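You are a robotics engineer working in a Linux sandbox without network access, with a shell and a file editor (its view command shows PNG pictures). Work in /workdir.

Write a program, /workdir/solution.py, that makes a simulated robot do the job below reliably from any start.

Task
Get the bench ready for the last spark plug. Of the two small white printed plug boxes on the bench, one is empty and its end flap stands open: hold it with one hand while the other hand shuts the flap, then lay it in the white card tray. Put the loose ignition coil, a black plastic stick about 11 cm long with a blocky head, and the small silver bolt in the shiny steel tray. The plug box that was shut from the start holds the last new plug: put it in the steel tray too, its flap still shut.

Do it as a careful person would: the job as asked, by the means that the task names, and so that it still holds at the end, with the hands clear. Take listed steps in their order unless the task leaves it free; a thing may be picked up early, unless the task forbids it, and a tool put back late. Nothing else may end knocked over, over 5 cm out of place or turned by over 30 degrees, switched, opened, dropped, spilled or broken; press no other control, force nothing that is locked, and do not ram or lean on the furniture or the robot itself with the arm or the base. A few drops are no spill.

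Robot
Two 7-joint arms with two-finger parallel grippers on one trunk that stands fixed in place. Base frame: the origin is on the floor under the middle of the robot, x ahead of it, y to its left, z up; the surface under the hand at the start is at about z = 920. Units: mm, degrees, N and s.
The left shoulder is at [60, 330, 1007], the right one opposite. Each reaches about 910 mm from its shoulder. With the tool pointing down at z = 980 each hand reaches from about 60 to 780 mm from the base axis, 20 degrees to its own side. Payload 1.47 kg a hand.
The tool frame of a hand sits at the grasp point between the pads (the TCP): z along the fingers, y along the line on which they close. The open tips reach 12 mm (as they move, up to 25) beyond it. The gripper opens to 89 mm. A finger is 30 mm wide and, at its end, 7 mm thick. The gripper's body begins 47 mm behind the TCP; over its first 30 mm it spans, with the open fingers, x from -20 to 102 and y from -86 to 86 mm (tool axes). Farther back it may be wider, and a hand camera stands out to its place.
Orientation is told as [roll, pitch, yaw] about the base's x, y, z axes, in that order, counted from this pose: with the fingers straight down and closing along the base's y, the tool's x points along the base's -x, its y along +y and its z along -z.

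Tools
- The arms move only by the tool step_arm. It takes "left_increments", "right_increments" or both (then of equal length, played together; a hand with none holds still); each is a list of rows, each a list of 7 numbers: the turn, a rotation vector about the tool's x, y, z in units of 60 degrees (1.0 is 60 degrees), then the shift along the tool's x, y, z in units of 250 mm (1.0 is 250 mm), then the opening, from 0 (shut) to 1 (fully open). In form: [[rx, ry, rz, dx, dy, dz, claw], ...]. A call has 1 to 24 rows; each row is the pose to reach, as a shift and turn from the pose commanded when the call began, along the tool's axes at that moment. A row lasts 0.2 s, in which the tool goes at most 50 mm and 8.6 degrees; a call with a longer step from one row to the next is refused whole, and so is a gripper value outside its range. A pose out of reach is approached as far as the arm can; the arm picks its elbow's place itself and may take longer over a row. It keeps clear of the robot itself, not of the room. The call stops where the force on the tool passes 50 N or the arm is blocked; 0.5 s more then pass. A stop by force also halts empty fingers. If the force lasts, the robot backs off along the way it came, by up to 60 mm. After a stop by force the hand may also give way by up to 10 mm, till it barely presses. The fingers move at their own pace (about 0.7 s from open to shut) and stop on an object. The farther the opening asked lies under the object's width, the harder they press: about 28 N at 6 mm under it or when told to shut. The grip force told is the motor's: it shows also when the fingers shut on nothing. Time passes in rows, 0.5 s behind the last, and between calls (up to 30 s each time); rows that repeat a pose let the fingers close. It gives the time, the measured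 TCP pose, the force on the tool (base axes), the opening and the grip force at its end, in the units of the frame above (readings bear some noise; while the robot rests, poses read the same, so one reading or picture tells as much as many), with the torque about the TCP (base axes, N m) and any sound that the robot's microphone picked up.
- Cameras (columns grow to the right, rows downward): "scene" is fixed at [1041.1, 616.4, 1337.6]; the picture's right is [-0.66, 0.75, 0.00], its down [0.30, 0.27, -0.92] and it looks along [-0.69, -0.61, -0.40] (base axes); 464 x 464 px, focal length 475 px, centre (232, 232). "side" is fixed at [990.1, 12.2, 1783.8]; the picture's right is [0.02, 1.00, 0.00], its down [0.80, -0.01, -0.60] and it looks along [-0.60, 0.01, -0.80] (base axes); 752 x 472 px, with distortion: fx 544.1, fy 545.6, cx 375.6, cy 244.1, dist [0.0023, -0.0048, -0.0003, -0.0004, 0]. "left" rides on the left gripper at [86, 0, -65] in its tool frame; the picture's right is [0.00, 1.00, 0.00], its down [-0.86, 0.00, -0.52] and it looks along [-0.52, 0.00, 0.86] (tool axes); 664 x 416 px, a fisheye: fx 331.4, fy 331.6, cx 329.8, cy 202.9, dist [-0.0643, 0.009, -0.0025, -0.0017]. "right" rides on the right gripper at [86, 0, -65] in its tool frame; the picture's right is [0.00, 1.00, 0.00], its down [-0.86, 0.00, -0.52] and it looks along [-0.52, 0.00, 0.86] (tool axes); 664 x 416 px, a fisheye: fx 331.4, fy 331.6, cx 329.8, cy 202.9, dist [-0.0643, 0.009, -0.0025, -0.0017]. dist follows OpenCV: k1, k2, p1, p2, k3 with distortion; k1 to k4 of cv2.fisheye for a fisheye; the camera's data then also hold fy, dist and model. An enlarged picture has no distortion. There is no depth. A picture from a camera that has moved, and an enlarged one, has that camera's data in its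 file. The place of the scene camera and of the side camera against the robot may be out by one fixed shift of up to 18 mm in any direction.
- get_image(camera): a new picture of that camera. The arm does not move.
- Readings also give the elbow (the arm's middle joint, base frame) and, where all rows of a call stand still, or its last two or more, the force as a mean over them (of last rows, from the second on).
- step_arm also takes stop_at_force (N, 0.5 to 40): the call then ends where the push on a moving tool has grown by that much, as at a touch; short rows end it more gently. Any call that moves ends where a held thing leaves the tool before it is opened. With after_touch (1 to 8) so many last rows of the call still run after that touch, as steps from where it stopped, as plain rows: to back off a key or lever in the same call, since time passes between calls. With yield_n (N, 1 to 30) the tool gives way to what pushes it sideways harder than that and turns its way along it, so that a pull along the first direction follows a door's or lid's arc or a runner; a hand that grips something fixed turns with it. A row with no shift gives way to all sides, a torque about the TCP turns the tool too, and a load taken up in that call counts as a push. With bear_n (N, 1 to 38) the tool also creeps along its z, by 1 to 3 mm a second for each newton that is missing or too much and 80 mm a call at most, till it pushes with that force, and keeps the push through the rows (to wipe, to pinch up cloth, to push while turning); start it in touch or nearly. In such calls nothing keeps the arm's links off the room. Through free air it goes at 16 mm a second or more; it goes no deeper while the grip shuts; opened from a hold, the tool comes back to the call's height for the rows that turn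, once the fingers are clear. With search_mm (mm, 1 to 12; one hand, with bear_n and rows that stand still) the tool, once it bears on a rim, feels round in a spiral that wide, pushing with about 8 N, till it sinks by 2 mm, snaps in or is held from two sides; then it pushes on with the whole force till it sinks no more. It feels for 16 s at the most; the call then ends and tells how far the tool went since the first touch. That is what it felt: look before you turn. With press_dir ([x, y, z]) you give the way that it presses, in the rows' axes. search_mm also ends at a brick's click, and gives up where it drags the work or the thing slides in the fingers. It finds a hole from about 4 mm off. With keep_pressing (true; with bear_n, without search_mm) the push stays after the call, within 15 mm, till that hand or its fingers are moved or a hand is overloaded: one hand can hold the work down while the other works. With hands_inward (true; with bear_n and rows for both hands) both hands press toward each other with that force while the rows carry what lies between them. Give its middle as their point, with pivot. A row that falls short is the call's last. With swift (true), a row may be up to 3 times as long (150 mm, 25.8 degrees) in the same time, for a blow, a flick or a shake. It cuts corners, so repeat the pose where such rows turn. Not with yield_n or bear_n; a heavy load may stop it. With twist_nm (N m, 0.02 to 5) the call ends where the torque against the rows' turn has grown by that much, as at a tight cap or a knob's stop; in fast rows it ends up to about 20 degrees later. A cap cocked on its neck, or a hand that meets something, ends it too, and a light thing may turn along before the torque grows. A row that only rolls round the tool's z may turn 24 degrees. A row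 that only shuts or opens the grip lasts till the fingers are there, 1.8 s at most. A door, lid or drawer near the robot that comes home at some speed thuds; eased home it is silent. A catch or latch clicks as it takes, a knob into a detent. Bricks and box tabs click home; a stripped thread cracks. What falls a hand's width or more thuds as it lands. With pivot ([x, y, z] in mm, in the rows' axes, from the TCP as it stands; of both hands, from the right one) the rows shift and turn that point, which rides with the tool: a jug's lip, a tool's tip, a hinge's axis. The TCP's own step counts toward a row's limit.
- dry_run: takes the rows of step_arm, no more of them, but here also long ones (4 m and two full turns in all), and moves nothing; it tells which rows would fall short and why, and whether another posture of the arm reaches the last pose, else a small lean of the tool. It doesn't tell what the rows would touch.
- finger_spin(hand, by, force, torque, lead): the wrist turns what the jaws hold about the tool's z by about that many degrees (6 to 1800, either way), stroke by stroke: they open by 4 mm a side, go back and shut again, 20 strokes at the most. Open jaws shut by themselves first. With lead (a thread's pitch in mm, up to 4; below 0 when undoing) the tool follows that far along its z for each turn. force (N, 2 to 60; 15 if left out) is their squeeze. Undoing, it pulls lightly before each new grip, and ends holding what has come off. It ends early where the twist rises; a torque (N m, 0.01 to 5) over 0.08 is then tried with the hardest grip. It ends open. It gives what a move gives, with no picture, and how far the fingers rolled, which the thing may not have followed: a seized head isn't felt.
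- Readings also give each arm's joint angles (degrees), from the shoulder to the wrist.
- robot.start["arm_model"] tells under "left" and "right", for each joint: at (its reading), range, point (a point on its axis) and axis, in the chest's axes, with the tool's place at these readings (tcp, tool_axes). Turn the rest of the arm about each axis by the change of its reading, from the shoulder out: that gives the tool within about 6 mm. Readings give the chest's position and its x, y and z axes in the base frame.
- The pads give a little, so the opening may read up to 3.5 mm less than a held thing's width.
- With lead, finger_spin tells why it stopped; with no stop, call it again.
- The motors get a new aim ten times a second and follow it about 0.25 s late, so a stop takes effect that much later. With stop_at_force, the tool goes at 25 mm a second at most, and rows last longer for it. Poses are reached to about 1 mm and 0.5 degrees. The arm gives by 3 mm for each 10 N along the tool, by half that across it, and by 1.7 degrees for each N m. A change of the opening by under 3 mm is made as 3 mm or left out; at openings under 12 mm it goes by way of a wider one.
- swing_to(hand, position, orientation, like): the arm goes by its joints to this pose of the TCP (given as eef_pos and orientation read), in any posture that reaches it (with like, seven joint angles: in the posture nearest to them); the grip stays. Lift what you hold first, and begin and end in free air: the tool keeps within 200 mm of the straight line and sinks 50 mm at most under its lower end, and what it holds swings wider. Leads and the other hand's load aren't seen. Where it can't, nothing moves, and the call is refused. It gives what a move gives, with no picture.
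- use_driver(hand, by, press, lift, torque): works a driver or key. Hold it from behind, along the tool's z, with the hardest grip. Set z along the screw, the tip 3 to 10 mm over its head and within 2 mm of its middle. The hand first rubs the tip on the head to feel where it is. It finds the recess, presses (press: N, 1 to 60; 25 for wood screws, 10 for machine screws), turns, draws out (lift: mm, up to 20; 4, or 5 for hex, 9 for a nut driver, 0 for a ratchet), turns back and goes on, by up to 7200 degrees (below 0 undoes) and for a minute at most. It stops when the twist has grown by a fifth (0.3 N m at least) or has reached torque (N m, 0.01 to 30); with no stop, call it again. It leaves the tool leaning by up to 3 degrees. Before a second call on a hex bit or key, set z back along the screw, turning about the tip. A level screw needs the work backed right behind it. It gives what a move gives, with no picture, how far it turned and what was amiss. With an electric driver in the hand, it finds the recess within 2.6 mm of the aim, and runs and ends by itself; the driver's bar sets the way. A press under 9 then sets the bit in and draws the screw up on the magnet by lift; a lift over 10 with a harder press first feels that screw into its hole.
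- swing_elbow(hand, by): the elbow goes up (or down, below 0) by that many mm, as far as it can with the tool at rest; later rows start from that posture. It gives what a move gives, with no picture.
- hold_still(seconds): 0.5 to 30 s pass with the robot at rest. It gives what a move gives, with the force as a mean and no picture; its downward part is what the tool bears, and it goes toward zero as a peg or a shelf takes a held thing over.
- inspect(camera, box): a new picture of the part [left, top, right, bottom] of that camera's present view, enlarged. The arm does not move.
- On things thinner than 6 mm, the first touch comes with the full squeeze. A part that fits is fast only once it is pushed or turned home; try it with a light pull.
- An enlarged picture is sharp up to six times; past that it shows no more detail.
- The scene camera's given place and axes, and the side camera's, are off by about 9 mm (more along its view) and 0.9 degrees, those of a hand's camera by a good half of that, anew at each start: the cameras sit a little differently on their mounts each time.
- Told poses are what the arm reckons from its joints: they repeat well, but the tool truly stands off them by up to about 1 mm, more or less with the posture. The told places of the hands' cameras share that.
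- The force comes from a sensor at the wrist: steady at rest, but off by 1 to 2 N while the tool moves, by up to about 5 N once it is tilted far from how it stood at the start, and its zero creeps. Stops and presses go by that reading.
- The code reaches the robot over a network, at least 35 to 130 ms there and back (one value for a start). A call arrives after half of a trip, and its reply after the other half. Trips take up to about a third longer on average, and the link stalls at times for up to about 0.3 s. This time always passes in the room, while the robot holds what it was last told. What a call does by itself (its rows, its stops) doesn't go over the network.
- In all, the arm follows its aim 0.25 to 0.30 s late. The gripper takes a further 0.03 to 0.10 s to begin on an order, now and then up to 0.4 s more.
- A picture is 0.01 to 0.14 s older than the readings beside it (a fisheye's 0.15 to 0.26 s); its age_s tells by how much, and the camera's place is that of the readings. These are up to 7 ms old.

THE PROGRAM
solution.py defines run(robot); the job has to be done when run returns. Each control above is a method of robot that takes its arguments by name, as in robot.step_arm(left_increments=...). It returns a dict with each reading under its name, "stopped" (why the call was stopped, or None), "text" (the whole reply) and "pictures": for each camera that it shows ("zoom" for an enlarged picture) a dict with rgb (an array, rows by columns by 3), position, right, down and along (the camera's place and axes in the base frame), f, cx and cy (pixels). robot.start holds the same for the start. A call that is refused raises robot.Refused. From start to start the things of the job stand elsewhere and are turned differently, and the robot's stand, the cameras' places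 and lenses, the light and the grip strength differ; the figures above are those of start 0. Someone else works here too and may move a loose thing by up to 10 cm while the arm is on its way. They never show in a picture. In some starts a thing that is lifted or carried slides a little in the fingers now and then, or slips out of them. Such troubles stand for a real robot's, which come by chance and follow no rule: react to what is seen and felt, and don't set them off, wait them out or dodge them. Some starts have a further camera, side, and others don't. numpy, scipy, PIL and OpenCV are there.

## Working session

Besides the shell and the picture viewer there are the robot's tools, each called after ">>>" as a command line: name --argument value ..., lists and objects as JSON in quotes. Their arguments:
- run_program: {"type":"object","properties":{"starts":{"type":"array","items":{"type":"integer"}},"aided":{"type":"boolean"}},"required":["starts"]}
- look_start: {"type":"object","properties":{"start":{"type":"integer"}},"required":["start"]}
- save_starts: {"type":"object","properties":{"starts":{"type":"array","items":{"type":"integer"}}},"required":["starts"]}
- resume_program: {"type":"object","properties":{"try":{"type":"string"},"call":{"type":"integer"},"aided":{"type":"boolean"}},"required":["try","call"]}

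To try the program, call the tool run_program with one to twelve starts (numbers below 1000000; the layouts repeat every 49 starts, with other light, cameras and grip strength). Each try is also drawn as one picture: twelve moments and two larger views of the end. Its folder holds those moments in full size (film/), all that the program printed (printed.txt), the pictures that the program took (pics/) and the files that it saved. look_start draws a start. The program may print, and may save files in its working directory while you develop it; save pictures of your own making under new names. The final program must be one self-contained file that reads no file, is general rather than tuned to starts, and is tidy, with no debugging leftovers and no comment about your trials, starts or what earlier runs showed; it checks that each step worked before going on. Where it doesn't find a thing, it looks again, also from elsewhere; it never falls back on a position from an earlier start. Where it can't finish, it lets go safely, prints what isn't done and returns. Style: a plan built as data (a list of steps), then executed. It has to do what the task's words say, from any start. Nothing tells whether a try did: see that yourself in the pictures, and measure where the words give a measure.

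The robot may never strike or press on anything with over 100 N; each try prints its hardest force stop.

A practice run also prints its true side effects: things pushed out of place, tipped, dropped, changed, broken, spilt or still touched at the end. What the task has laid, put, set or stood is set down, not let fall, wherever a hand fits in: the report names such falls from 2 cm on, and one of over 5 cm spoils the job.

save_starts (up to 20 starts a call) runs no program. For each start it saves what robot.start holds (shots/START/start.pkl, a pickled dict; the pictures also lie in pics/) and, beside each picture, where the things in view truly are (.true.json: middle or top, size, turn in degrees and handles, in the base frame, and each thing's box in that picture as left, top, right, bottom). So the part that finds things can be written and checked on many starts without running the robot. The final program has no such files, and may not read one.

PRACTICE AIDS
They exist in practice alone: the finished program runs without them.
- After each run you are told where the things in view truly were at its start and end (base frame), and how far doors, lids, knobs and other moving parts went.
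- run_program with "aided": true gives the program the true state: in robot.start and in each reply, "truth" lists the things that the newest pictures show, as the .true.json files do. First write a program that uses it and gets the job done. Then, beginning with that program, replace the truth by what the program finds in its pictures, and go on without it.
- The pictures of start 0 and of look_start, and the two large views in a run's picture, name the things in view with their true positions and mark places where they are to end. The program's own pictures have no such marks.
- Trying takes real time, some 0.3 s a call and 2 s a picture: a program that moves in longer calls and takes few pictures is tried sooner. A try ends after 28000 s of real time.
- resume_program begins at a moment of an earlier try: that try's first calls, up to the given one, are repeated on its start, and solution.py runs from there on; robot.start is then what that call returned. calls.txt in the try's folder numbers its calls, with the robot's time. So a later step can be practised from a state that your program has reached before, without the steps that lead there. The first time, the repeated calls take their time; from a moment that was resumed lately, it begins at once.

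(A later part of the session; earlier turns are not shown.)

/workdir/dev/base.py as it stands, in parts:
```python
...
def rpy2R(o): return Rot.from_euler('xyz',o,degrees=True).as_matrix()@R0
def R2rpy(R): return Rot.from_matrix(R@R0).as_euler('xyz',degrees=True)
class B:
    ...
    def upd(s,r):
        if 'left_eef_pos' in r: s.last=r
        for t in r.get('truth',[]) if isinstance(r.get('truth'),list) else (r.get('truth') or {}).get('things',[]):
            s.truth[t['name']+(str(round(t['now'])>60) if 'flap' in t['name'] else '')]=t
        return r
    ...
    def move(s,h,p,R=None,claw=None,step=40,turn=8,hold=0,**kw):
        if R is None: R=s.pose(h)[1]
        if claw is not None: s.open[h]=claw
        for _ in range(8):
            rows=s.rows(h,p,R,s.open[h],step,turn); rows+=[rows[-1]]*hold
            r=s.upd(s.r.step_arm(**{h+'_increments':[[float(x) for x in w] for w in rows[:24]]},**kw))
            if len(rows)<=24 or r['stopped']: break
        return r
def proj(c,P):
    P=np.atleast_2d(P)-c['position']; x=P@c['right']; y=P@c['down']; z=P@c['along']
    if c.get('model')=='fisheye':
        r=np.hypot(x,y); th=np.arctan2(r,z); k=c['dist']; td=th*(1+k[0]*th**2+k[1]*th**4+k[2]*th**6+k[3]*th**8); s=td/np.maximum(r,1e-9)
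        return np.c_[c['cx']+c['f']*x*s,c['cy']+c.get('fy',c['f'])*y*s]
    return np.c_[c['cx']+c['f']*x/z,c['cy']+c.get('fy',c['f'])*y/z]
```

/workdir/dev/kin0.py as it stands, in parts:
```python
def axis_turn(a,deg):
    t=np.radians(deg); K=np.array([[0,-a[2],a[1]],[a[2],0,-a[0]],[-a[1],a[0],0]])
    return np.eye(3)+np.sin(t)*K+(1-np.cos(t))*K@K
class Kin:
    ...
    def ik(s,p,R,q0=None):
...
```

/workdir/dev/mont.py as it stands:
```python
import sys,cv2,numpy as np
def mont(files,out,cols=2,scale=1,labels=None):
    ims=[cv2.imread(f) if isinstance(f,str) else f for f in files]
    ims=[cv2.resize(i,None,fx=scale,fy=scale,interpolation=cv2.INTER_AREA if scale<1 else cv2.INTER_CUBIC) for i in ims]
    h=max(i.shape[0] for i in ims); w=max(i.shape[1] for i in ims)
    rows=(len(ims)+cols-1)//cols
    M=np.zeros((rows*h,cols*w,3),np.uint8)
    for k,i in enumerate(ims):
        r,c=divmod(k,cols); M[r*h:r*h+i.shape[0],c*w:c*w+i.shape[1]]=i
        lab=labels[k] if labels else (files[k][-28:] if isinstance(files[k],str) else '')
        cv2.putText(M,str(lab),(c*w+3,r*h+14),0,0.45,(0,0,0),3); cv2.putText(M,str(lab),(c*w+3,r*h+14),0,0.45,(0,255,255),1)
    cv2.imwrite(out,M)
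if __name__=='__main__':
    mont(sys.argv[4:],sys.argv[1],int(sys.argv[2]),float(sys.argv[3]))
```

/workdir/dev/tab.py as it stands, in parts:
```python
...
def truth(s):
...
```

```bash
cd /workdir/runs/005_start0; cut -c1-260 printed.txt | head -42; ls pics; python3 ../../dev/mont.py /tmp/a.png 2 1 pics/0[1-9]*_zoom.png pics/0[1-9]*_left.png
```

```text
swing left [ 450  300 1200] want [  4.4 -11.3   0.   90.2   0.  101.1   4.4] 0.0 got [  5.1 -11.2  -0.8  90.    0.1 101.3   4.4] [449.9, 300.6, 1200.5] [0.2, -0.1, 180.0] dt 3.6 3.9 None fk [ 449.9  300.7 1200.3]
clock: 3.6
left_eef_pos: [449.9, 300.6, 1200.5]
left_orientation: [0.2, -0.1, 180.0]
left_contact_force: [-0.1, 0.0, 0.0]
left_moment: [0.0, -0.01, 0.0]
left_finger_gap: 88.8
left_grasp_force: 0.0
left_joint angles: [5.1, -11.2, -0.8, 90.0, 0.1, 101.3, 4.4]
left_elbow: [55.1, 331.0, 1305.0]
right_eef_pos: [327.1, -329.7, 1183.7]
right_orientation: [0.0, 0.0, 0.1]
right_contact_force: [-0.1, 0.1, 0.1]
right_moment: [-0.01, -0.02, 0.0]
right_finger_gap: 88.8
right_grasp_force: 0.0
right_joint angles: [70.6, -50.2, -31.7, 109.5, -26.1, 113.7, -142.2]
right_elbow: [21.1, -523.9, 1229.1]
chest position: [-0.0, 0.0, 1007.1]
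chest axes: [[1.0, 0.0, 0.0], [0.0, 1.0, 0.0], [0.0, 0.0, 1.0]]
swing right [ 450 -300 1200] want [  4.4 -11.3  -0.   90.2  -0.  101.1   4.4] 0.0 got [  4.9 -11.1  -0.4  89.9  -0.2 101.3   4.5] [450.3, -300.1, 1200.4] [0.1, -0.1, 180.0] dt 3.7 4.6 None fk [ 450.5 -300.2 1200.3]
swing right [ 450 -300 1000] want [  4.4 -16.2  -0.  128.2  -0.   68.    4.4] 0.0 got [  4.8 -16.2  -0.2 128.1  -0.2  68.2   4.6] [449.9, -299.8, 1000.4] [0.2, -0.1, -180.0] dt 1.8 3.5 None fk [ 449.7 -299.2 1000.3]
step right [ 450 -300 1000] mine [  4.4 -16.2  -0.  128.2  -0.   68.   94.4] 0.0 got [ -6.4 -16.5   9.7 128.2   3.1  68.1  91.7] [450.1, -300.0, 1000.1] [0.0, -0.1, 90.0] [28.0, -317.1, 1303.0] dt 3.0 3.7 None
step right [ 450  -50 1000] mine [ 35.7   0.8  -0.  110.5  -0.   68.7 125.7] 0.01 got [  6.1   1.   29.7 110.4  -0.5  68.8 125.8] [450.4, -50.3, 1000.2] [0.1, 0.0, 90.1] [107.9, -298.9, 1299.1] dt 2.0 2.6 None
step right [ 650 -350 1000] mine [-2.  23.1 -0.  81.1 -0.  75.8  8. ] 0.0 got [-14.7  23.6  16.3  81.5  -6.4  75.8  11.7] [649.2, -350.8, 999.6] [-0.2, 0.0, 170.2] [222.2, -357.1, 1254.9] dt 2.7 3.0 None
step right [ 350 -150 1000] mine [ 31.8 -26.3  -0.  136.6  -0.   69.7 -58.2] 0.05 got [  1.3 -29.8  26.  136.6  13.1  70.7 -70.1] [350.4, -148.4, 999.1] [0.5, 0.0, -90.0] [-45.1, -309.1, 1285.0] dt 3.2 3.0 None
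step right [ 450 -300 1000] mine [  4.4 -16.2  -0.  128.2  -0.   68.    4.4] 0.0 got [-26.3 -18.3  27.5 127.9   8.8  68.9  -2.9] [449.8, -299.8, 999.6] [0.1, -0.2, 179.6] [27.9, -287.0, 1299.8] dt 3.0 4.2 None
swing right [ 450 -300 1000] want [  4.4 -16.2  -0.  128.2  -0.   68.    4.4] 0.0 got [  3.9 -16.3   0.4 128.4   0.3  67.8   4.4] [449.7, -300.2, 999.6] [-0.1, 0.1, 179.8] dt 1.4 1.7 None fk [ 449.9 -299.6  999.3]
swing right [ 450 -250  990] want [ 11.6 -14.5  -0.  128.3  -0.   66.2  41.6] 0.0 got [ 10.5 -14.7   1.  128.5   0.3  66.   41.4] [450.1, -250.1, 989.9] [-0.2, 0.1, 149.9] dt 1.6 1.5 None fk [ 449.8 -249.9  989.9]
swing right [ 450 -200  990] want [ 18.4 -12.   -0.  125.9  -0.   66.1  78.4] 0.0 got [ 16.9 -12.1   1.5 126.    0.1  66.   78.5] [450.1, -200.1, 989.9] [-0.1, 0.3, 119.9] dt 1.5 2.1 None fk [ 449.9 -200.2  990. ]
swing right [ 450 -150  990] want [ 24.8  -8.4  -0.  122.3  -0.   66.1 114.8] 0.0 got [ 23.1  -8.1   1.5 121.9   0.3  66.5 114.5] [450.5, -149.5, 989.6] [0.3, 0.1, 90.0] dt 1.5 1.4 None fk [ 450.7 -150.1  990. ]
swing right [ 450 -150  990] want [ 24.8  -8.4  -0.  122.3  -0.   66.1 -95.2] 0.0 got [ 28.6  -8.4  -3.7 122.2  -0.6  66.2 -94.8] [450.0, -150.2, 990.0] [0.0, 0.0, -60.0] dt 4.9 6.4 None fk [ 450.4 -150.4  990.3]
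swing right [ 450 -150 1050] want [ 24.8  -9.7  -0.  113.7  -0.   76.  114.8] 0.01 got [ 18.6  -9.9   5.7 114.    0.9  75.7 113.8] [449.9, -149.9, 1050.2] [-0.2, 0.0, 90.2] dt 4.9 6.0 None fk [ 449.8 -150.  1049.5]
swing left [ 450  150 1050] want [ 24.8  -9.7  -0.  113.7  -0.   76.  114.8] 0.01 got [ 21.2  -9.9   3.2 113.9   0.8  75.9 114.2] [449.5, 149.9, 1050.4] [0.0, -0.2, -89.9] dt 3.0 3.3 None fk [ 449.2  149.9 1050.3]
step right [ 450  -40 1050] mine [ 36.6   1.2  -0.  101.9  -0.   76.9 126.6] 0.0 got [ 23.8   1.5  13.1 101.5  -0.5  77.3 126.9] [449.7, -39.8, 1050.2] [0.1, 0.3, 90.2] [109.1, -294.9, 1299.1] dt 1.2 1.3 None
100 every row is in reach
80 every row is in reach
70 every row is in reach
60 every row is in reach
50 every row is in reach
40 every row is in reach
step left [ 450  100 1050] mine [ 30.5  -5.2  -0.  109.1   0.   76.1 120.5] 0.0 got [ 23.4  -5.2   7.  109.1   0.3  76.2 120.3] [449.6, 99.9, 1049.4] [0.1, 0.3, -89.9] [81.0, 314.1, 1304.2] dt 1.5 0.9 None
000_left.json
000_left.png
000_right.json
000_right.png
000_scene.json
000_scene.png
000_side.json
000_side.png
033_side.json
033_side.png
034_zoom.json
034_zoom.png
035_scene.json
035_scene.png
036_zoom.json
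036_zoom.png
039_left.json
039_left.png
040_zoom.json
040_zoom.png
```

View /tmp/a.png

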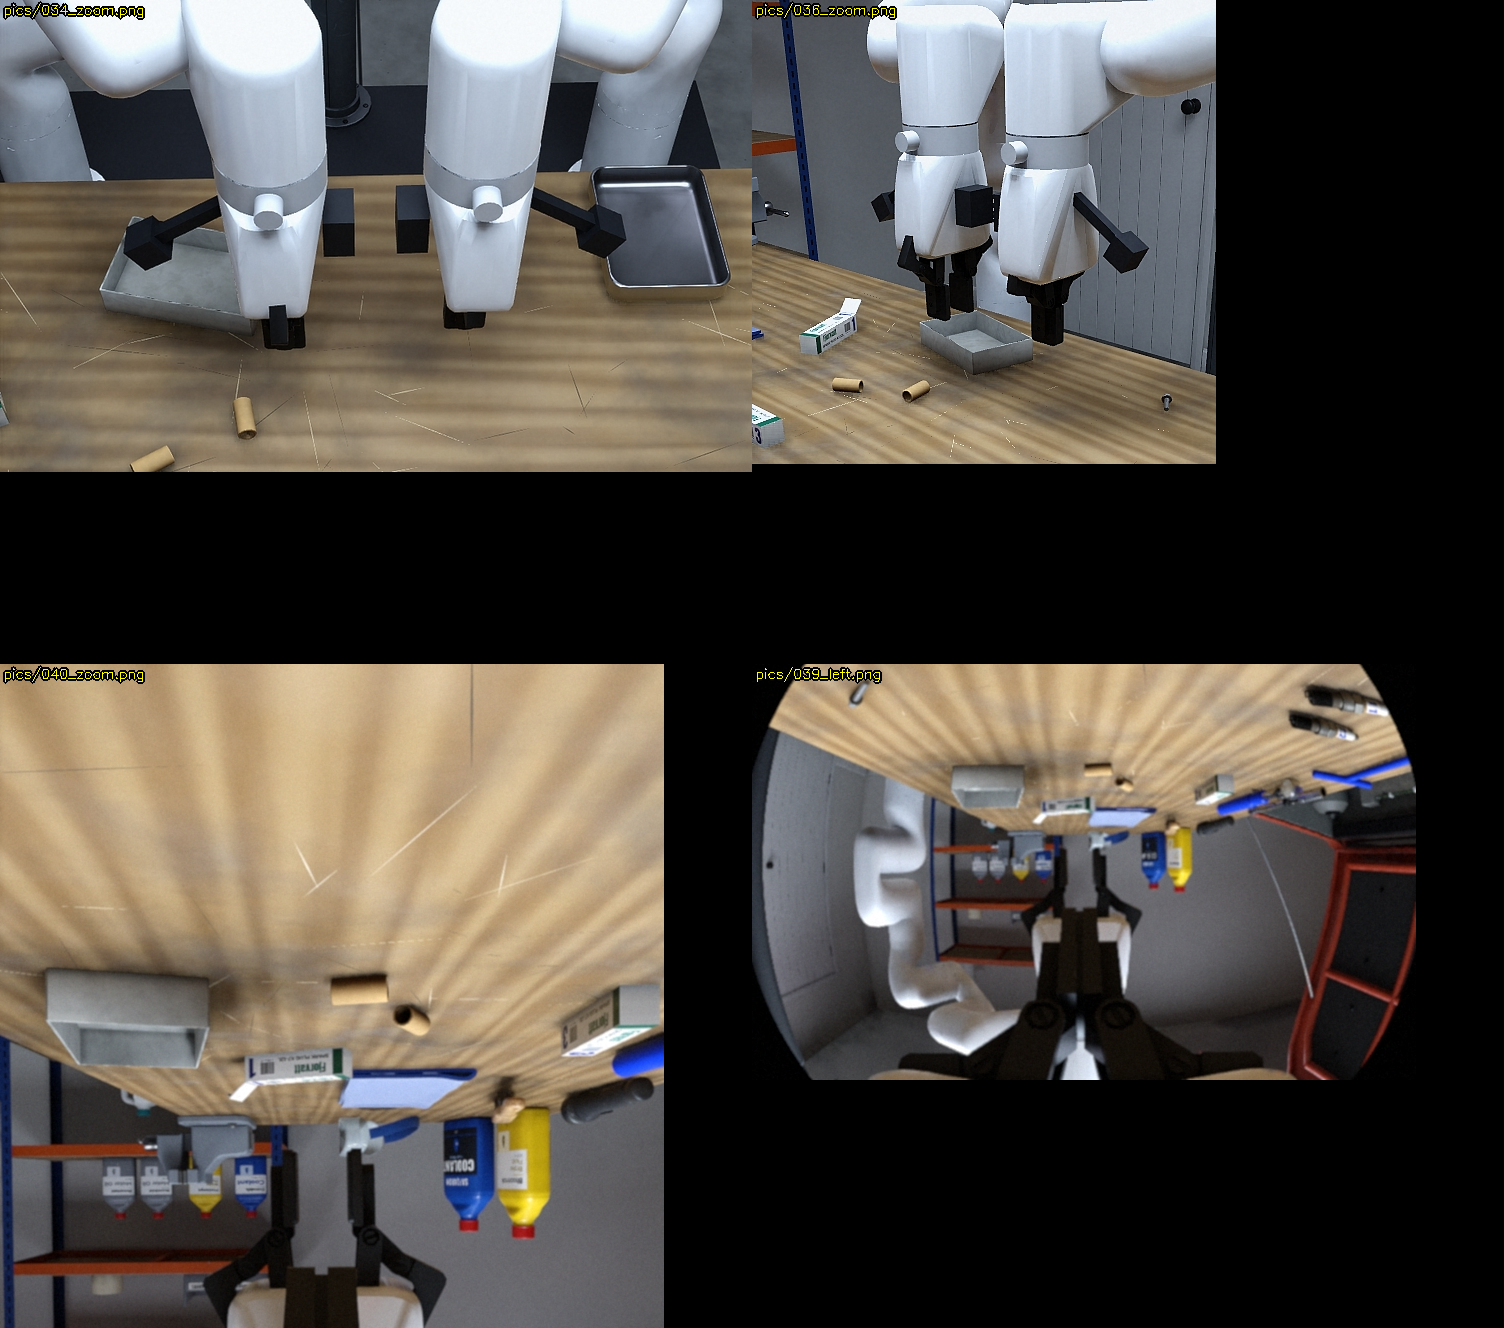

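```bash
cd /workdir; cat > dev/e3.py <<'E'
def run(robot):
    b=B(robot); K={h:Kin(robot.start,h) for h in('left','right')}
    def swing(h,p,R):
        q,e=K[h].ik(np.array(p,float),R)
        return b.upd(robot.swing_to(hand=h,position=[float(x) for x in p],orientation=[float(x) for x in R2rpy(R)],like=[float(x) for x in q]))
    def rep(tag,r,h):
        fl=[(t['now'],t['pivot']) for t in r.get('truth',[]) if 'flap' in t['name']]; bx=[(t['centre'],t['yaw'],t['tilt']) for t in r.get('truth',[]) if '1 plug box' in t['name']]
        print(tag,r['clock'],r[h+'_eef_pos'],'F',r['left_contact_force'],r['right_contact_force'],'gap',r['right_finger_gap'],r['right_grasp_force'],r['stopped'],fl,bx,{k:v for k,v in r.items() if 'sound' in k or 'heard' in k},[l for l in r['text'].split('\n') if not l.startswith(('left','right','chest','clock'))])
    def pic(cam,P,w):
        r=b.upd(robot.get_image(camera=cam)); u,v=proj(r['pictures'][cam],P)[0]
        robot.inspect(camera=cam,box=[int(u-w),max(0,int(v-w)),int(u+w),int(v+w)])
    box=b.truth['number 1 plug box']; c=np.array(box['centre']); a=np.radians(box['yaw']); u=np.array([np.cos(a),np.sin(a),0]); Z=np.array([0,0,1.])
    R=np.c_[-u,np.cross(-Z,-u),-Z]; p=c-28*u; p[2]=948
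    swing('right',[450,-300,1150],rpy2R([0,0,180]))
    swing('right',p+80*Z,R)
    b.move('right',p+80*Z,R,claw=45/89,hold=3)
    rep('down',b.move('right',p,R,step=20),'right')
    rep('grip',b.move('right',p,R,claw=22/89,hold=3),'right')
    rep('lift',b.move('right',p+45*Z,R,step=20),'right')
    t=np.radians(15); u=np.array([0,np.cos(t),np.sin(t)]); w=np.array([0,-np.sin(t),np.cos(t)])
    R=np.c_[-u,np.cross(-w,-u),-w]; p=np.array([450,-60,1005.])
    rep('work',b.move('right',p,R),'right')
    hinge=p+78*u+(945-948)*w; print('hinge',hinge)
    pic('right',hinge,100)
    al=np.radians(30); z=-(np.sin(al)*u+np.cos(al)*w); x=np.cos(al)*u-np.sin(al)*w; RP=np.c_[x,np.cross(z,x),z]
    def at(du,dw): return hinge+du*u+dw*w-24.2*z+15*x
    swing('left',at(50,90),RP); b.move('left',at(50,90),RP,claw=0,hold=4)
    pic('left',hinge,90)
    b.move('left',at(12,35),RP); pic('left',hinge,70); pic('side',hinge,60)
    for ang in (130,110,90,70,50,35,20):
        A=np.radians(ang); rep(f'arc{ang}',b.move('left',at(17*np.sin(A),-17*np.cos(A)),RP,step=6),'left')
        if ang in(90,35): pic('side',hinge,40)
    for du in (4,3,2,1,0,-1,-2):
        r=b.move('left',at(du,-17),RP,step=2,stop_at_force=8,hold=2); rep(f'push{du}',r,'left')
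        if r['stopped']: break
    pic('side',hinge,40)
    rep('back',b.move('left',at(20,-17),RP,step=8),'left')
    rep('back',b.move('left',at(50,50),RP),'left')
    pic('left',hinge,90); pic('right',hinge,100)
    rep('wait',b.upd(robot.hold_still(seconds=3)),'left')
E
cat dev/base.py dev/kin0.py dev/e3.py > solution.py
```

```text
(no output)
```

>>> run_program --starts '[0]' --aided true

```text
start 0: the program crashed; ended at 14 s after 9 calls; force stops 0; side effects: plug box is still touched; picture: runs/006_start0/film.png
truly, at the start (base frame, mm): number 1 plug box middle [427.0, -310.0, 932.0], turned -158.0 degrees; end flap middle [371.0, -332.0, 953.0], turned to 130.0 degrees (shut 0.0, open 170.0); white card tray middle [324.0, -133.0, 935.0], turned 76.0 degrees; coil bolt middle [305.0, 154.0, 925.0], turned -90.0 degrees; steel parts tray middle [281.0, 301.0, 932.0], turned 0.0 degrees; ignition coil middle [707.0, 339.0, 932.0], turned -82.0 degrees; number 3 plug box middle [650.0, -150.0, 932.0], turned -90.0 degrees; cardboard plug sleeve middle [473.0, -80.0, 927.0], turned -80.0 degrees; cardboard plug sleeve middle [514.0, -154.0, 927.0], turned -150.0 degrees; old number 2 spark plug middle [660.0, 111.0, 927.0], turned 96.0 degrees; old number 1 spark plug middle [646.0, 166.0, 927.0], turned 113.0 degrees; blue rag middle [545.0, -535.0, 926.0], its own corners [[473.0, -677.0, 923.0], [478.0, -676.0, 929.0], [480.0, -395.0, 929.0], [476.0, -396.0, 923.0]], 53% lying open; end flap middle [650.0, -200.0, 932.0], turned to 0.0 degrees (shut 0.0, open 170.0)
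truly, at the end (base frame, mm): number 1 plug box middle [451.0, -29.0, 998.0], turned 90.0 degrees; end flap middle [452.0, 24.0, 1034.0], turned to 130.0 degrees (shut 0.0, open 170.0); white card tray middle [324.0, -133.0, 935.0], turned 76.0 degrees; coil bolt middle [305.0, 154.0, 925.0], turned -90.0 degrees; steel parts tray middle [281.0, 301.0, 932.0], turned 0.0 degrees; ignition coil middle [707.0, 339.0, 932.0], turned -82.0 degrees; number 3 plug box middle [650.0, -150.0, 932.0], turned -90.0 degrees; cardboard plug sleeve middle [473.0, -80.0, 927.0], turned -80.0 degrees; cardboard plug sleeve middle [514.0, -154.0, 927.0], turned -150.0 degrees; old number 2 spark plug middle [660.0, 111.0, 927.0], turned 96.0 degrees; blue ratchet reverse lever middle [740.0, -103.0, 937.0], turned to 25.0 degrees (shut -25.0, open 25.0); old number 1 spark plug middle [646.0, 166.0, 927.0], turned 113.0 degrees; blue ratchet square drive middle [766.0, -81.0, 936.0], turned to 0.0 degrees (shut 0.0, open 360.0); blue ratchet middle [746.0, -192.0, 934.0], turned -93.0 degrees; blue T-handle plug wrench middle [810.0, 114.0, 928.0], turned 94.0 degrees; long spark plug socket middle [831.0, -215.0, 929.0], turned -2.0 degrees
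truly, parts that move: end flap turns from 0 (shut) to 170 (open) degrees: 130 at the start, 130 to 130 on the way, 130 at the end; end flap turns from 0 (shut) to 170 (open) degrees: 0 at the start, 0 to 0 on the way, 0 at the end; blue ratchet reverse lever turns from -25 (shut) to 25 (open) degrees: 25 at the start, 25 to 25 on the way, 25 at the end; blue ratchet square drive turns from 0 (shut) to 360 (open) degrees: 0 at the start, 0 to 0 on the way, 0 at the end; end flap turns from 0 (shut) to 170 (open) degrees: 130 at the start, 130 to 130 on the way, 130 at the end; end flap turns from 0 (shut) to 170 (open) degrees: 130 at the start, 130 to 130 on the way, 130 at the end; end flap turns from 0 (shut) to 170 (open) degrees: 130 at the start, 130 to 130 on the way, 130 at the end; end flap turns from 0 (shut) to 170 (open) degrees: 130 at the start, 130 to 130 on the way, 130 at the end
down 7.9 [453.4, -299.3, 947.4] F [0.0, 0.0, 0.1] [-0.5, 0.2, 0.1] gap 45.1 0.1 None [(130.0, [380.0, -329.0, 945.0]), (0.0, [650.0, -201.0, 945.0])] [([427.0, -310.0, 932.0], -158.0, 0)] {} []
grip 9.3 [453.2, -299.2, 948.7] F [-0.1, -0.1, 0.1] [0.0, -0.1, -0.2] gap 24.8 10.5 None [(130.0, [380.0, -329.0, 947.0]), (0.0, [650.0, -201.0, 945.0])] [([427.0, -310.0, 934.0], -158.0, 0)] {} []
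lift 10.6 [452.2, -299.8, 992.2] F [0.0, 0.0, 0.1] [0.0, -0.2, -0.6] gap 24.8 10.0 None [(130.0, [379.0, -330.0, 990.0]), (0.0, [650.0, -201.0, 945.0])] [([426.0, -311.0, 977.0], -158.0, 0)] {} []
work 14.2 [450.9, -59.7, 1004.8] F [-0.1, 0.1, 0.0] [-0.4, 0.1, -0.1] gap 24.8 10.2 None [(130.0, [452.0, 16.0, 1023.0]), (0.0, [650.0, -201.0, 945.0])] [([451.0, -29.0, 998.0], 90.0, 15)] {} []
hinge [ 450.    16.1 1022.3]
Traceback (most recent call last):
  File "solution.py", line 91, in run
    pic('right',hinge,100)
    ~~~^^^^^^^^^^^^^^^^^^^
  File "solution.py", line 78, in pic
    robot.inspect(camera=cam,box=[int(u-w),max(0,int(v-w)),int(u+w),int(v+w)])
    ~~~~~~~~~~~~~^^^^^^^^^^^^^^^^^^^^^^^^^^^^^^^^^^^^^^^^^^^^^^^^^^^^^^^^^^^^^
Refused: 509 is not a number from 0 to 416
```

```bash
cd /workdir; python3 - <<'E'
s=open('dev/e3.py').read()
s=s.replace("robot.inspect(camera=cam,box=[int(u-w),max(0,int(v-w)),int(u+w),int(v+w)])","H,W=r['pictures'][cam]['rgb'].shape[:2]; u=np.clip(u,w,W-w); v=np.clip(v,w,H-w)\n        robot.inspect(camera=cam,box=[int(u-w),max(0,int(v-w)),int(u+w),int(v+w)])")
open('dev/e3.py','w').write(s)
E
cat dev/base.py dev/kin0.py dev/e3.py > solution.py
```

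```text
(no output)
```

>>> run_program --starts '[0]' --aided true

```text
start 0: the program ran to its end; ended at 46 s after 45 calls; force stops 0; side effects: plug box is still touched; picture: runs/007_start0/film.png
truly, at the start (base frame, mm): number 1 plug box middle [427.0, -310.0, 932.0], turned -158.0 degrees; end flap middle [371.0, -332.0, 953.0], turned to 130.0 degrees (shut 0.0, open 170.0); white card tray middle [324.0, -133.0, 935.0], turned 76.0 degrees; coil bolt middle [305.0, 154.0, 925.0], turned -90.0 degrees; steel parts tray middle [281.0, 301.0, 932.0], turned 0.0 degrees; ignition coil middle [707.0, 339.0, 932.0], turned -82.0 degrees; number 3 plug box middle [650.0, -150.0, 932.0], turned -90.0 degrees; cardboard plug sleeve middle [473.0, -80.0, 927.0], turned -80.0 degrees; cardboard plug sleeve middle [514.0, -154.0, 927.0], turned -150.0 degrees; old number 2 spark plug middle [660.0, 111.0, 927.0], turned 96.0 degrees; old number 1 spark plug middle [646.0, 166.0, 927.0], turned 113.0 degrees; blue rag middle [545.0, -535.0, 926.0], its own corners [[473.0, -677.0, 923.0], [478.0, -676.0, 929.0], [480.0, -395.0, 929.0], [476.0, -396.0, 923.0]], 53% lying open; end flap middle [650.0, -200.0, 932.0], turned to 0.0 degrees (shut 0.0, open 170.0)
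truly, at the end (base frame, mm): number 1 plug box middle [451.0, -30.0, 998.0], turned 90.0 degrees; end flap middle [451.0, 19.0, 1011.0], turned to -0.0 degrees (shut 0.0, open 170.0); white card tray middle [324.0, -133.0, 935.0], turned 76.0 degrees; coil bolt middle [305.0, 154.0, 925.0], turned -90.0 degrees; steel parts tray middle [281.0, 301.0, 932.0], turned 0.0 degrees; ignition coil middle [707.0, 339.0, 932.0], turned -82.0 degrees; number 3 plug box middle [650.0, -150.0, 932.0], turned -90.0 degrees; cardboard plug sleeve middle [473.0, -80.0, 927.0], turned -80.0 degrees; cardboard plug sleeve middle [514.0, -154.0, 927.0], turned -150.0 degrees; old number 2 spark plug middle [660.0, 111.0, 927.0], turned 96.0 degrees; old number 1 spark plug middle [646.0, 166.0, 927.0], turned 113.0 degrees; blue ratchet reverse lever middle [740.0, -103.0, 937.0], turned to 25.0 degrees (shut -25.0, open 25.0); blue ratchet square drive middle [766.0, -81.0, 936.0], turned to 0.0 degrees (shut 0.0, open 360.0); blue ratchet middle [746.0, -192.0, 934.0], turned -93.0 degrees; blue T-handle plug wrench middle [810.0, 114.0, 928.0], turned 94.0 degrees; long spark plug socket middle [831.0, -215.0, 929.0], turned -2.0 degrees
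truly, parts that move: end flap turns from 0 (shut) to 170 (open) degrees: 130 at the start, 130 to 130 on the way, 130 at the end; end flap turns from 0 (shut) to 170 (open) degrees: 0 at the start, 0 to 0 on the way, 0 at the end; blue ratchet reverse lever turns from -25 (shut) to 25 (open) degrees: 25 at the start, 25 to 25 on the way, 25 at the end; blue ratchet square drive turns from 0 (shut) to 360 (open) degrees: 0 at the start, 0 to 0 on the way, 0 at the end; end flap turns from 0 (shut) to 170 (open) degrees: 130 at the start, 130 to 130 on the way, 130 at the end; end flap turns from 0 (shut) to 170 (open) degrees: 130 at the start, 130 to 130 on the way, 130 at the end; end flap turns from 0 (shut) to 170 (open) degrees: 130 at the start, 130 to 130 on the way, 130 at the end; end flap turns from 0 (shut) to 170 (open) degrees: 130 at the start, 0 to 130 on the way, -0 at the end
3.0])] [([451.0, -30.0, 998.0], 90.0, 15)] {} []
arc90 26.7 [450.1, 53.0, 1047.3] F [0.0, -0.1, 0.0] [0.2, 0.2, -0.2] gap 24.8 9.7 None [(78.1, [451.0, 16.0, 1023.0])] [([451.0, -30.0, 998.0], 90.0, 15)] {} []
arc70 27.9 [449.2, 54.2, 1040.2] F [0.1, -0.1, 0.2] [0.2, 0.1, -0.1] gap 24.8 10.4 None [(62.5, [451.0, 16.0, 1023.0])] [([451.0, -30.0, 998.0], 90.0, 15)] {} []
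arc50 28.8 [450.2, 51.6, 1034.5] F [-0.1, -0.2, 0.2] [0.2, 0.3, 0.0] gap 24.8 10.0 None [(42.8, [451.0, 16.0, 1023.0])] [([451.0, -30.0, 998.0], 90.0, 15)] {} []
arc35 29.6 [450.5, 50.0, 1030.4] F [0.0, -0.1, 0.2] [0.2, 0.2, -0.2] gap 24.8 10.1 None [(29.4, [451.0, 16.0, 1023.0])] [([451.0, -30.0, 998.0], 90.0, 15)] {} []
arc20 30.6 [450.2, 47.2, 1028.3] F [0.0, 0.0, 0.2] [-0.1, 0.1, -0.2] gap 24.8 9.1 None [(18.4, [451.0, 16.0, 1023.0])] [([451.0, -30.0, 998.0], 90.0, 15)] {} []
push4 32.0 [449.5, 44.9, 1026.4] F [0.1, -0.1, 0.3] [0.0, 0.3, -0.1] gap 24.8 10.2 None [(0.1, [451.0, 16.0, 1023.0])] [([451.0, -30.0, 998.0], 90.0, 15)] {'heard': 'click'} ['heard: click']
push3 33.2 [450.5, 44.1, 1026.2] F [0.1, 0.0, 0.3] [0.1, 0.2, -0.2] gap 24.8 10.0 None [(0.1, [451.0, 16.0, 1023.0])] [([451.0, -30.0, 998.0], 90.0, 15)] {} []
push2 34.4 [449.5, 43.5, 1025.4] F [0.1, -0.2, 0.2] [0.1, 0.1, 0.0] gap 24.8 10.3 None [(0.0, [451.0, 16.0, 1023.0])] [([451.0, -30.0, 998.0], 90.0, 15)] {} []
push1 35.6 [450.1, 42.2, 1026.4] F [0.1, 0.0, 0.1] [0.3, 0.3, 0.1] gap 24.8 9.4 None [(0.0, [451.0, 16.0, 1023.0])] [([451.0, -30.0, 998.0], 90.0, 15)] {} []
push0 36.8 [450.5, 41.2, 1025.3] F [0.4, 2.5, 0.8] [-0.4, -2.0, -0.5] gap 24.8 9.8 None [(-0.0, [451.0, 15.0, 1023.0])] [([451.0, -30.0, 998.0], 90.0, 15)] {} []
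push-1 38.1 [450.1, 41.3, 1024.9] F [0.7, 2.7, 1.1] [-0.7, -2.3, -0.9] gap 24.3 9.6 None [(-0.0, [451.0, 15.0, 1023.0])] [([451.0, -30.0, 998.0], 90.0, 15)] {} []
push-2 39.3 [450.5, 40.6, 1025.1] F [0.7, 4.3, 0.7] [-0.5, -4.0, -0.8] gap 24.3 10.3 None [(-0.0, [451.0, 14.0, 1023.0])] [([451.0, -31.0, 998.0], 90.0, 15)] {} []
back 40.6 [449.2, 58.3, 1030.0] F [0.0, -0.1, 0.3] [0.3, -0.1, -0.2] gap 24.3 9.7 None [(-0.0, [451.0, 16.0, 1023.0])] [([451.0, -30.0, 998.0], 90.0, 15)] {} []
back 41.7 [450.5, 72.8, 1102.8] F [0.2, -0.2, -0.2] [0.3, -0.2, -0.5] gap 24.3 10.0 None [(-0.0, [451.0, 16.0, 1023.0])] [([451.0, -30.0, 998.0], 90.0, 15)] {} []
wait 45.6 [450.2, 72.5, 1102.9] F [0.0, -0.2, 0.1] [0.2, -0.2, -0.3] gap 24.3 9.8 None [(-0.0, [451.0, 16.0, 1023.0])] [([451.0, -30.0, 998.0], 90.0, 15)] {} []
```

```bash
cd /workdir/runs/007_start0; python3 ../../dev/mont.py /tmp/a.png 3 0.7 pics/0[0-9]*_zoom.png; ls pics | grep png | tr '\n' ' '
```

```text
000_left.png 000_right.png 000_scene.png 000_side.png 010_right.png 011_zoom.png 015_left.png 016_zoom.png 018_left.png 019_zoom.png 020_side.png 021_zoom.png 026_side.png 027_zoom.png 031_side.png 032_zoom.png 043_side.png 044_zoom.png 047_left.png 048_zoom.png 049_right.png 050_zoom.png 
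```

View /tmp/a.png

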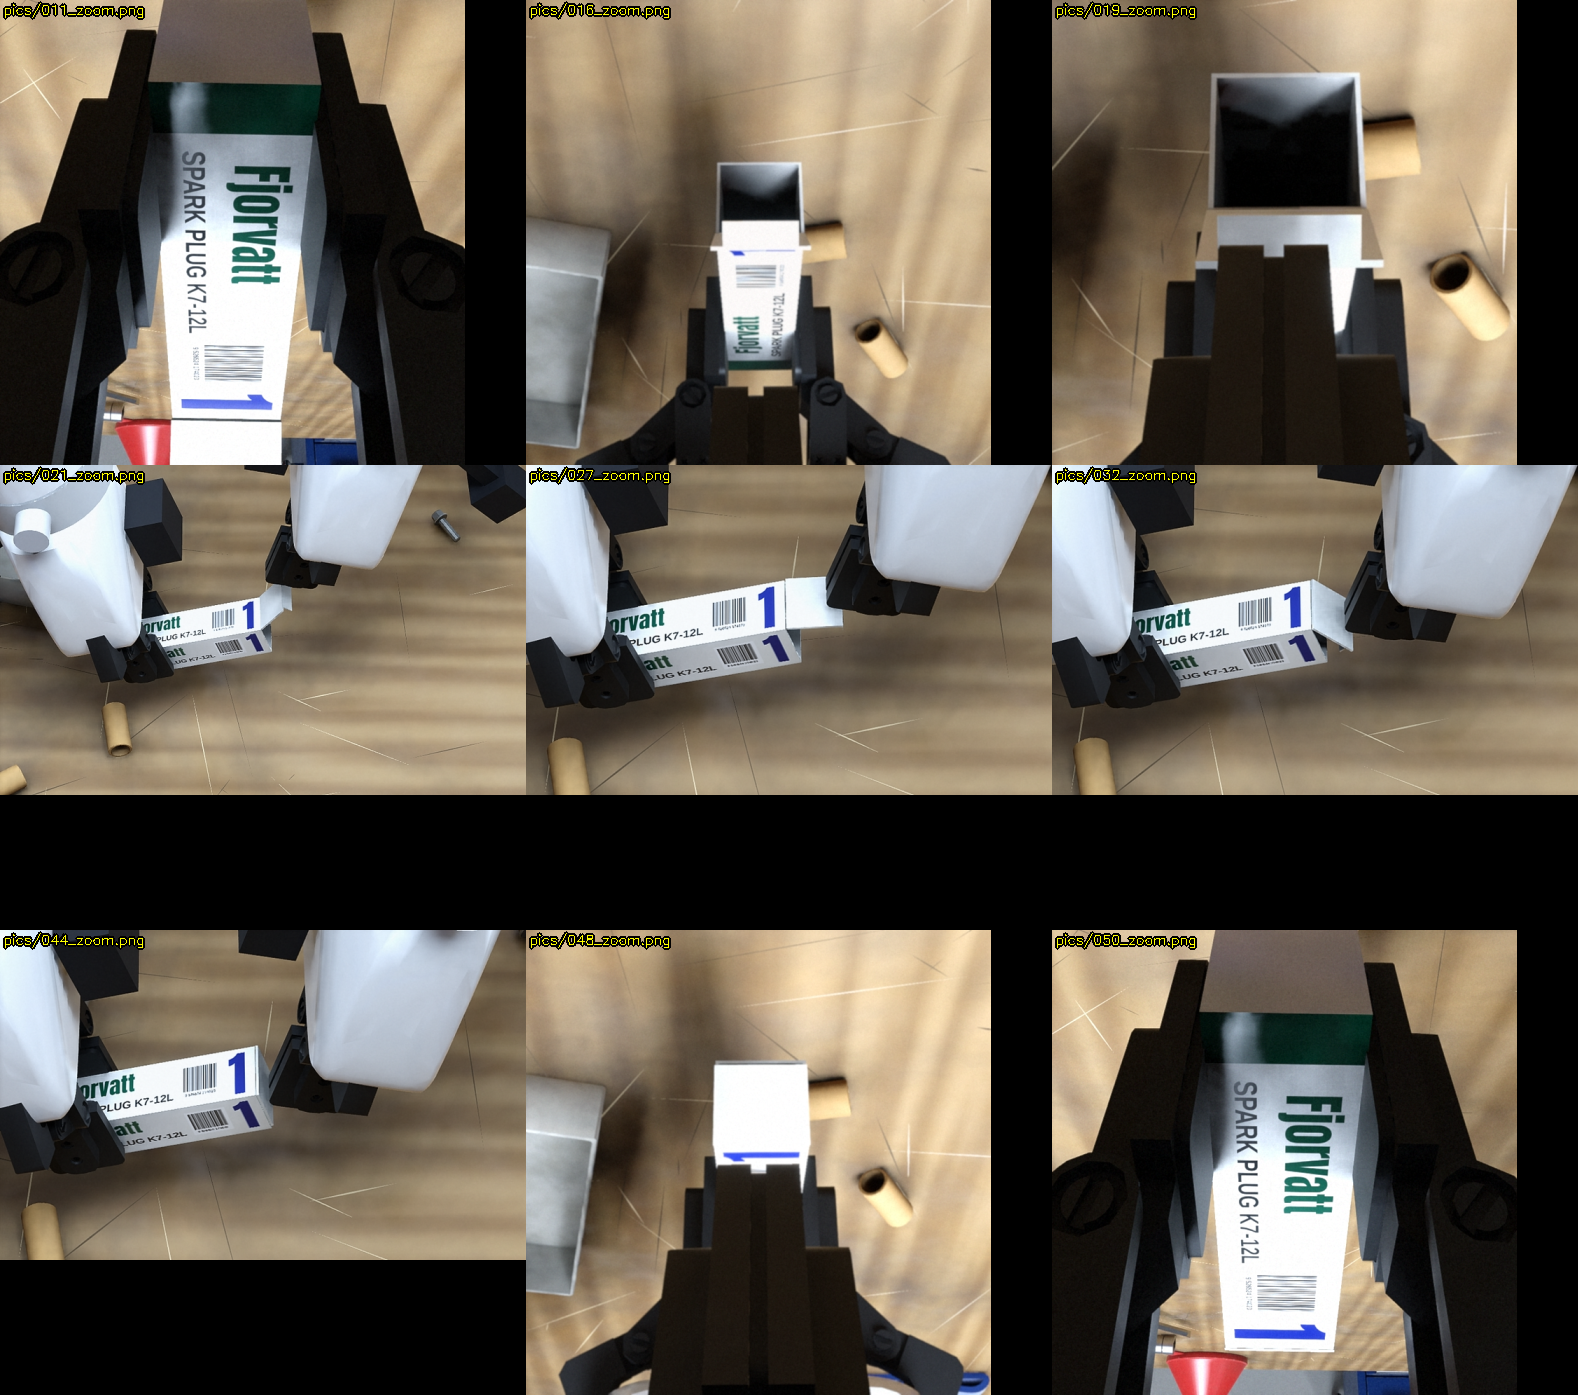

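```bash
cd /workdir; cat > dev/collect.py <<'E'
import json
def frame(p,R):
    T=np.eye(4);T[:3,:3]=R;T[:3,3]=p;return T
def run(robot):
    b=B(robot); K={h:Kin(robot.start,h) for h in('left','right')}; Z=np.array([0,0,1.])
    out=[]
    def keep(tag,h,pic):
        d=dict(pic); d['rgb']=cv2.imencode('.png',pic['rgb'])[1]; d['tag']=tag; d['hand']=h; d['gap']=b.last[h+'_finger_gap']; d['truth']=dict(b.truth); out.append(d)
    def swing(h,p,R):
        q,e=K[h].ik(np.array(p,float),R)
        if e>1 or q[3]<15 or abs(q[2])>50: return False
        try: b.upd(robot.swing_to(hand=h,position=[float(x) for x in p],orientation=[float(x) for x in R2rpy(R)],like=[float(x) for x in q]))
        except robot.Refused as x: print('REFUSED',h,p,q,x); return False
        b.upd(robot.hold_still(seconds=0.5))
        return True
    def shot(tag,h):
        r=b.upd(robot.get_image(camera=h)); keep(tag,h,r['pictures'][h]); return r['pictures'][h]
    for h in K: keep('start',h,robot.start['pictures'][h])
    def ori(yaw,lean): return rpy2R([0,0,yaw])@axis_turn([0,1,0],lean)
    def close(h,name,zoomw):
        t=b.truth.get(name)
        if t is None: print('no',name); return
        c=np.array(t['centre']); yaw=t['yaw'] if 'coil' not in name else {'ignition coil':98,'coil bolt':35}[name]
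        d=c-K[h].pt[0]; d[2]=0; d/=np.linalg.norm(d); bear=np.degrees(np.arctan2(d[1],d[0]))
        yaw=min((yaw,yaw+180),key=lambda y:abs((y-bear)%360-180))
        for tilt in (0,10,20,30,40):
            R=axis_turn(np.cross(d,Z),tilt)@rpy2R([0,0,yaw])
            if swing(h,c-135*R[:,2],R): break
        else: print('unreach',name); return
        cam=shot(name,h)
        if zoomw:
            u,v=proj(cam,c)[0]; w=zoomw; u=np.clip(u,w,664-w); v=np.clip(v,w,416-w)
            keep(name+' zoom',h,robot.inspect(camera=h,box=[int(u-w),int(v-w),int(u+w),int(v+w)])['pictures']['zoom'])
    swing('left',[330,500,1220],rpy2R([0,0,180+30]))
    for h,s in (('right',-1),('left',1)):
        for p,yaw,lean in (([520,400,1200],-90,5),([380,220,1200],180,28),([700,200,1200],180,25),([520,30,1200],80,5)):
            if swing(h,[p[0],s*p[1],p[2]],ori(s*yaw,lean)): shot('survey',h)
            else: print('survey fail',h,p)
        for name,w in ({'right':(('number 1 plug box',130),('number 3 plug box',130),('white card tray',0)),'left':(('steel parts tray',0),('ignition coil',130),('coil bolt',70))}[h]): close(h,name,w)
        if h=='right': swing(h,[330,-500,1220],rpy2R([0,0,150]))
    pickle.dump(out,open('data.pkl','wb'))
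E
cat dev/base.py dev/kin0.py dev/collect.py > solution.py; df -h /workdir | tail -1
```

```text
/dev/vda        252G  1.8G   80G   3% /
```

>>> run_program --starts '[1,4]' --aided true

```text
start 1: the program ran to its end; ended at 64 s after 50 calls; force stops 0; side effects: none; picture: runs/008_start1/film.png
truly, at the start (base frame, mm): number 1 plug box middle [592.0, -349.0, 932.0], turned 129.0 degrees; end flap middle [554.0, -302.0, 953.0], turned to 130.0 degrees (shut 0.0, open 170.0); white card tray middle [452.0, -136.0, 935.0], turned -177.0 degrees; coil bolt middle [405.0, 103.0, 925.0], turned -90.0 degrees; steel parts tray middle [544.0, 73.0, 932.0], turned -141.0 degrees; ignition coil middle [807.0, 289.0, 932.0], turned -82.0 degrees; number 3 plug box middle [750.0, -200.0, 932.0], turned -90.0 degrees; vice jaw middle [292.0, -1000.0, 990.0], slid to 0.0 (shut 0.0, open 80.0); vice screw bar middle [218.0, -1000.0, 966.0], turned to 0.0 degrees (shut 0.0, open 200.0); blue rag middle [644.0, -585.0, 926.0], its own corners [[573.0, -727.0, 923.0], [578.0, -726.0, 929.0], [579.0, -445.0, 929.0], [575.0, -446.0, 923.0]], 53% lying open
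truly, at the end (base frame, mm): number 1 plug box middle [592.0, -349.0, 932.0], turned 129.0 degrees; end flap middle [554.0, -302.0, 953.0], turned to 130.0 degrees (shut 0.0, open 170.0); white card tray middle [452.0, -136.0, 935.0], turned -177.0 degrees; coil bolt middle [405.0, 103.0, 925.0], turned -90.0 degrees; steel parts tray middle [544.0, 73.0, 932.0], turned -141.0 degrees; ignition coil middle [807.0, 289.0, 932.0], turned -82.0 degrees; number 3 plug box middle [750.0, -200.0, 932.0], turned -90.0 degrees; cardboard plug sleeve middle [573.0, -130.0, 927.0], turned -80.0 degrees; old number 1 spark plug middle [746.0, 116.0, 927.0], turned 113.0 degrees; old number 2 spark plug middle [760.0, 61.0, 927.0], turned 96.0 degrees; cardboard plug sleeve middle [614.0, -204.0, 927.0], turned -150.0 degrees; blue rag middle [644.0, -585.0, 926.0], its own corners [[573.0, -727.0, 923.0], [578.0, -726.0, 929.0], [579.0, -445.0, 929.0], [575.0, -446.0, 923.0]], 53% lying open
truly, parts that move: end flap turns from 0 (shut) to 170 (open) degrees: 130 at the start, 130 to 130 on the way, 130 at the end; vice jaw slides from 0 (shut) to 80 (open) mm: 0 at the start, 0 to 0 on the way, 0 at the end; vice screw bar turns from 0 (shut) to 200 (open) degrees: 0 at the start, 0 to 0 on the way, 0 at the end; end flap turns from 0 (shut) to 170 (open) degrees: 130 at the start, 130 to 130 on the way, 130 at the end; end flap turns from 0 (shut) to 170 (open) degrees: 0 at the start, 0 to 0 on the way, 0 at the end; blue ratchet reverse lever turns from -25 (shut) to 25 (open) degrees: 25 at the start, 25 to 25 on the way, 25 at the end; blue ratchet square drive turns from 0 (shut) to 360 (open) degrees: 0 at the start, 0 to 0 on the way, 0 at the end

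start 4: the program ran to its end; ended at 66 s after 50 calls; force stops 0; side effects: none; picture: runs/008_start4/film.png
truly, at the start (base frame, mm): number 1 plug box middle [637.0, -143.0, 932.0], turned 113.0 degrees; end flap middle [614.0, -87.0, 953.0], turned to 130.0 degrees (shut 0.0, open 170.0); white card tray middle [389.0, -24.0, 935.0], turned -20.0 degrees; coil bolt middle [355.0, 153.0, 925.0], turned -90.0 degrees; steel parts tray middle [606.0, 305.0, 932.0], turned -71.0 degrees; ignition coil middle [757.0, 339.0, 932.0], turned -82.0 degrees; number 3 plug box middle [700.0, -150.0, 932.0], turned -90.0 degrees; cardboard plug sleeve middle [523.0, -80.0, 927.0], turned -80.0 degrees; cardboard plug sleeve middle [564.0, -154.0, 927.0], turned -150.0 degrees
truly, at the end (base frame, mm): number 1 plug box middle [637.0, -143.0, 932.0], turned 113.0 degrees; end flap middle [614.0, -87.0, 953.0], turned to 130.0 degrees (shut 0.0, open 170.0); white card tray middle [389.0, -24.0, 935.0], turned -20.0 degrees; coil bolt middle [355.0, 153.0, 925.0], turned -90.0 degrees; steel parts tray middle [606.0, 305.0, 932.0], turned -71.0 degrees; ignition coil middle [757.0, 339.0, 932.0], turned -82.0 degrees; number 3 plug box middle [700.0, -150.0, 932.0], turned -90.0 degrees; cardboard plug sleeve middle [523.0, -80.0, 927.0], turned -80.0 degrees; old number 1 spark plug middle [696.0, 166.0, 927.0], turned 113.0 degrees; old number 2 spark plug middle [710.0, 111.0, 927.0], turned 96.0 degrees; cardboard plug sleeve middle [564.0, -154.0, 927.0], turned -150.0 degrees; blue rag middle [594.0, -535.0, 926.0], its own corners [[523.0, -677.0, 923.0], [528.0, -676.0, 929.0], [530.0, -395.0, 929.0], [525.0, -396.0, 923.0]],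 53% lying open
truly, parts that move: end flap turns from 0 (shut) to 170 (open) degrees: 130 at the start, 130 to 130 on the way, 130 at the end; end flap turns from 0 (shut) to 170 (open) degrees: 130 at the start, 130 to 130 on the way, 130 at the end; end flap turns from 0 (shut) to 170 (open) degrees: 0 at the start, 0 to 0 on the way, 0 at the end; blue ratchet reverse lever turns from -25 (shut) to 25 (open) degrees: 25 at the start, 25 to 25 on the way, 25 at the end; blue ratchet square drive turns from 0 (shut) to 360 (open) degrees: 0 at the start, 0 to 0 on the way, 0 at the end
```

```bash
cd /workdir; ls runs/008_start4; cat runs/008_start*/printed.txt; cat > dev/data.py <<'E'
import pickle,glob,cv2,numpy as np,re
def load(f):
    D=pickle.load(open(f,'rb'))
    for d in D: d['rgb']=cv2.imdecode(d['rgb'],1)
    return D
def files(): 
    return {int(re.search(r'start(\d+)',f).group(1)):f for f in sorted(glob.glob('/workdir/runs/*/data.pkl'))}
E
python3 -c "
import sys; sys.path.insert(0,'dev')
from data import *; from mont import mont
D=load(files()[4])
W=[d for d in D if 'zoom' not in d['tag'] and d['tag']!='start']
mont([d['rgb'][:,:,::-1] for d in W],'/tmp/a.png',3,0.8,[d['tag']+d['hand'] for d in W])
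"
```

```text
calls.txt
data.pkl
film
film.png
pics
printed.txt
solution.py
```

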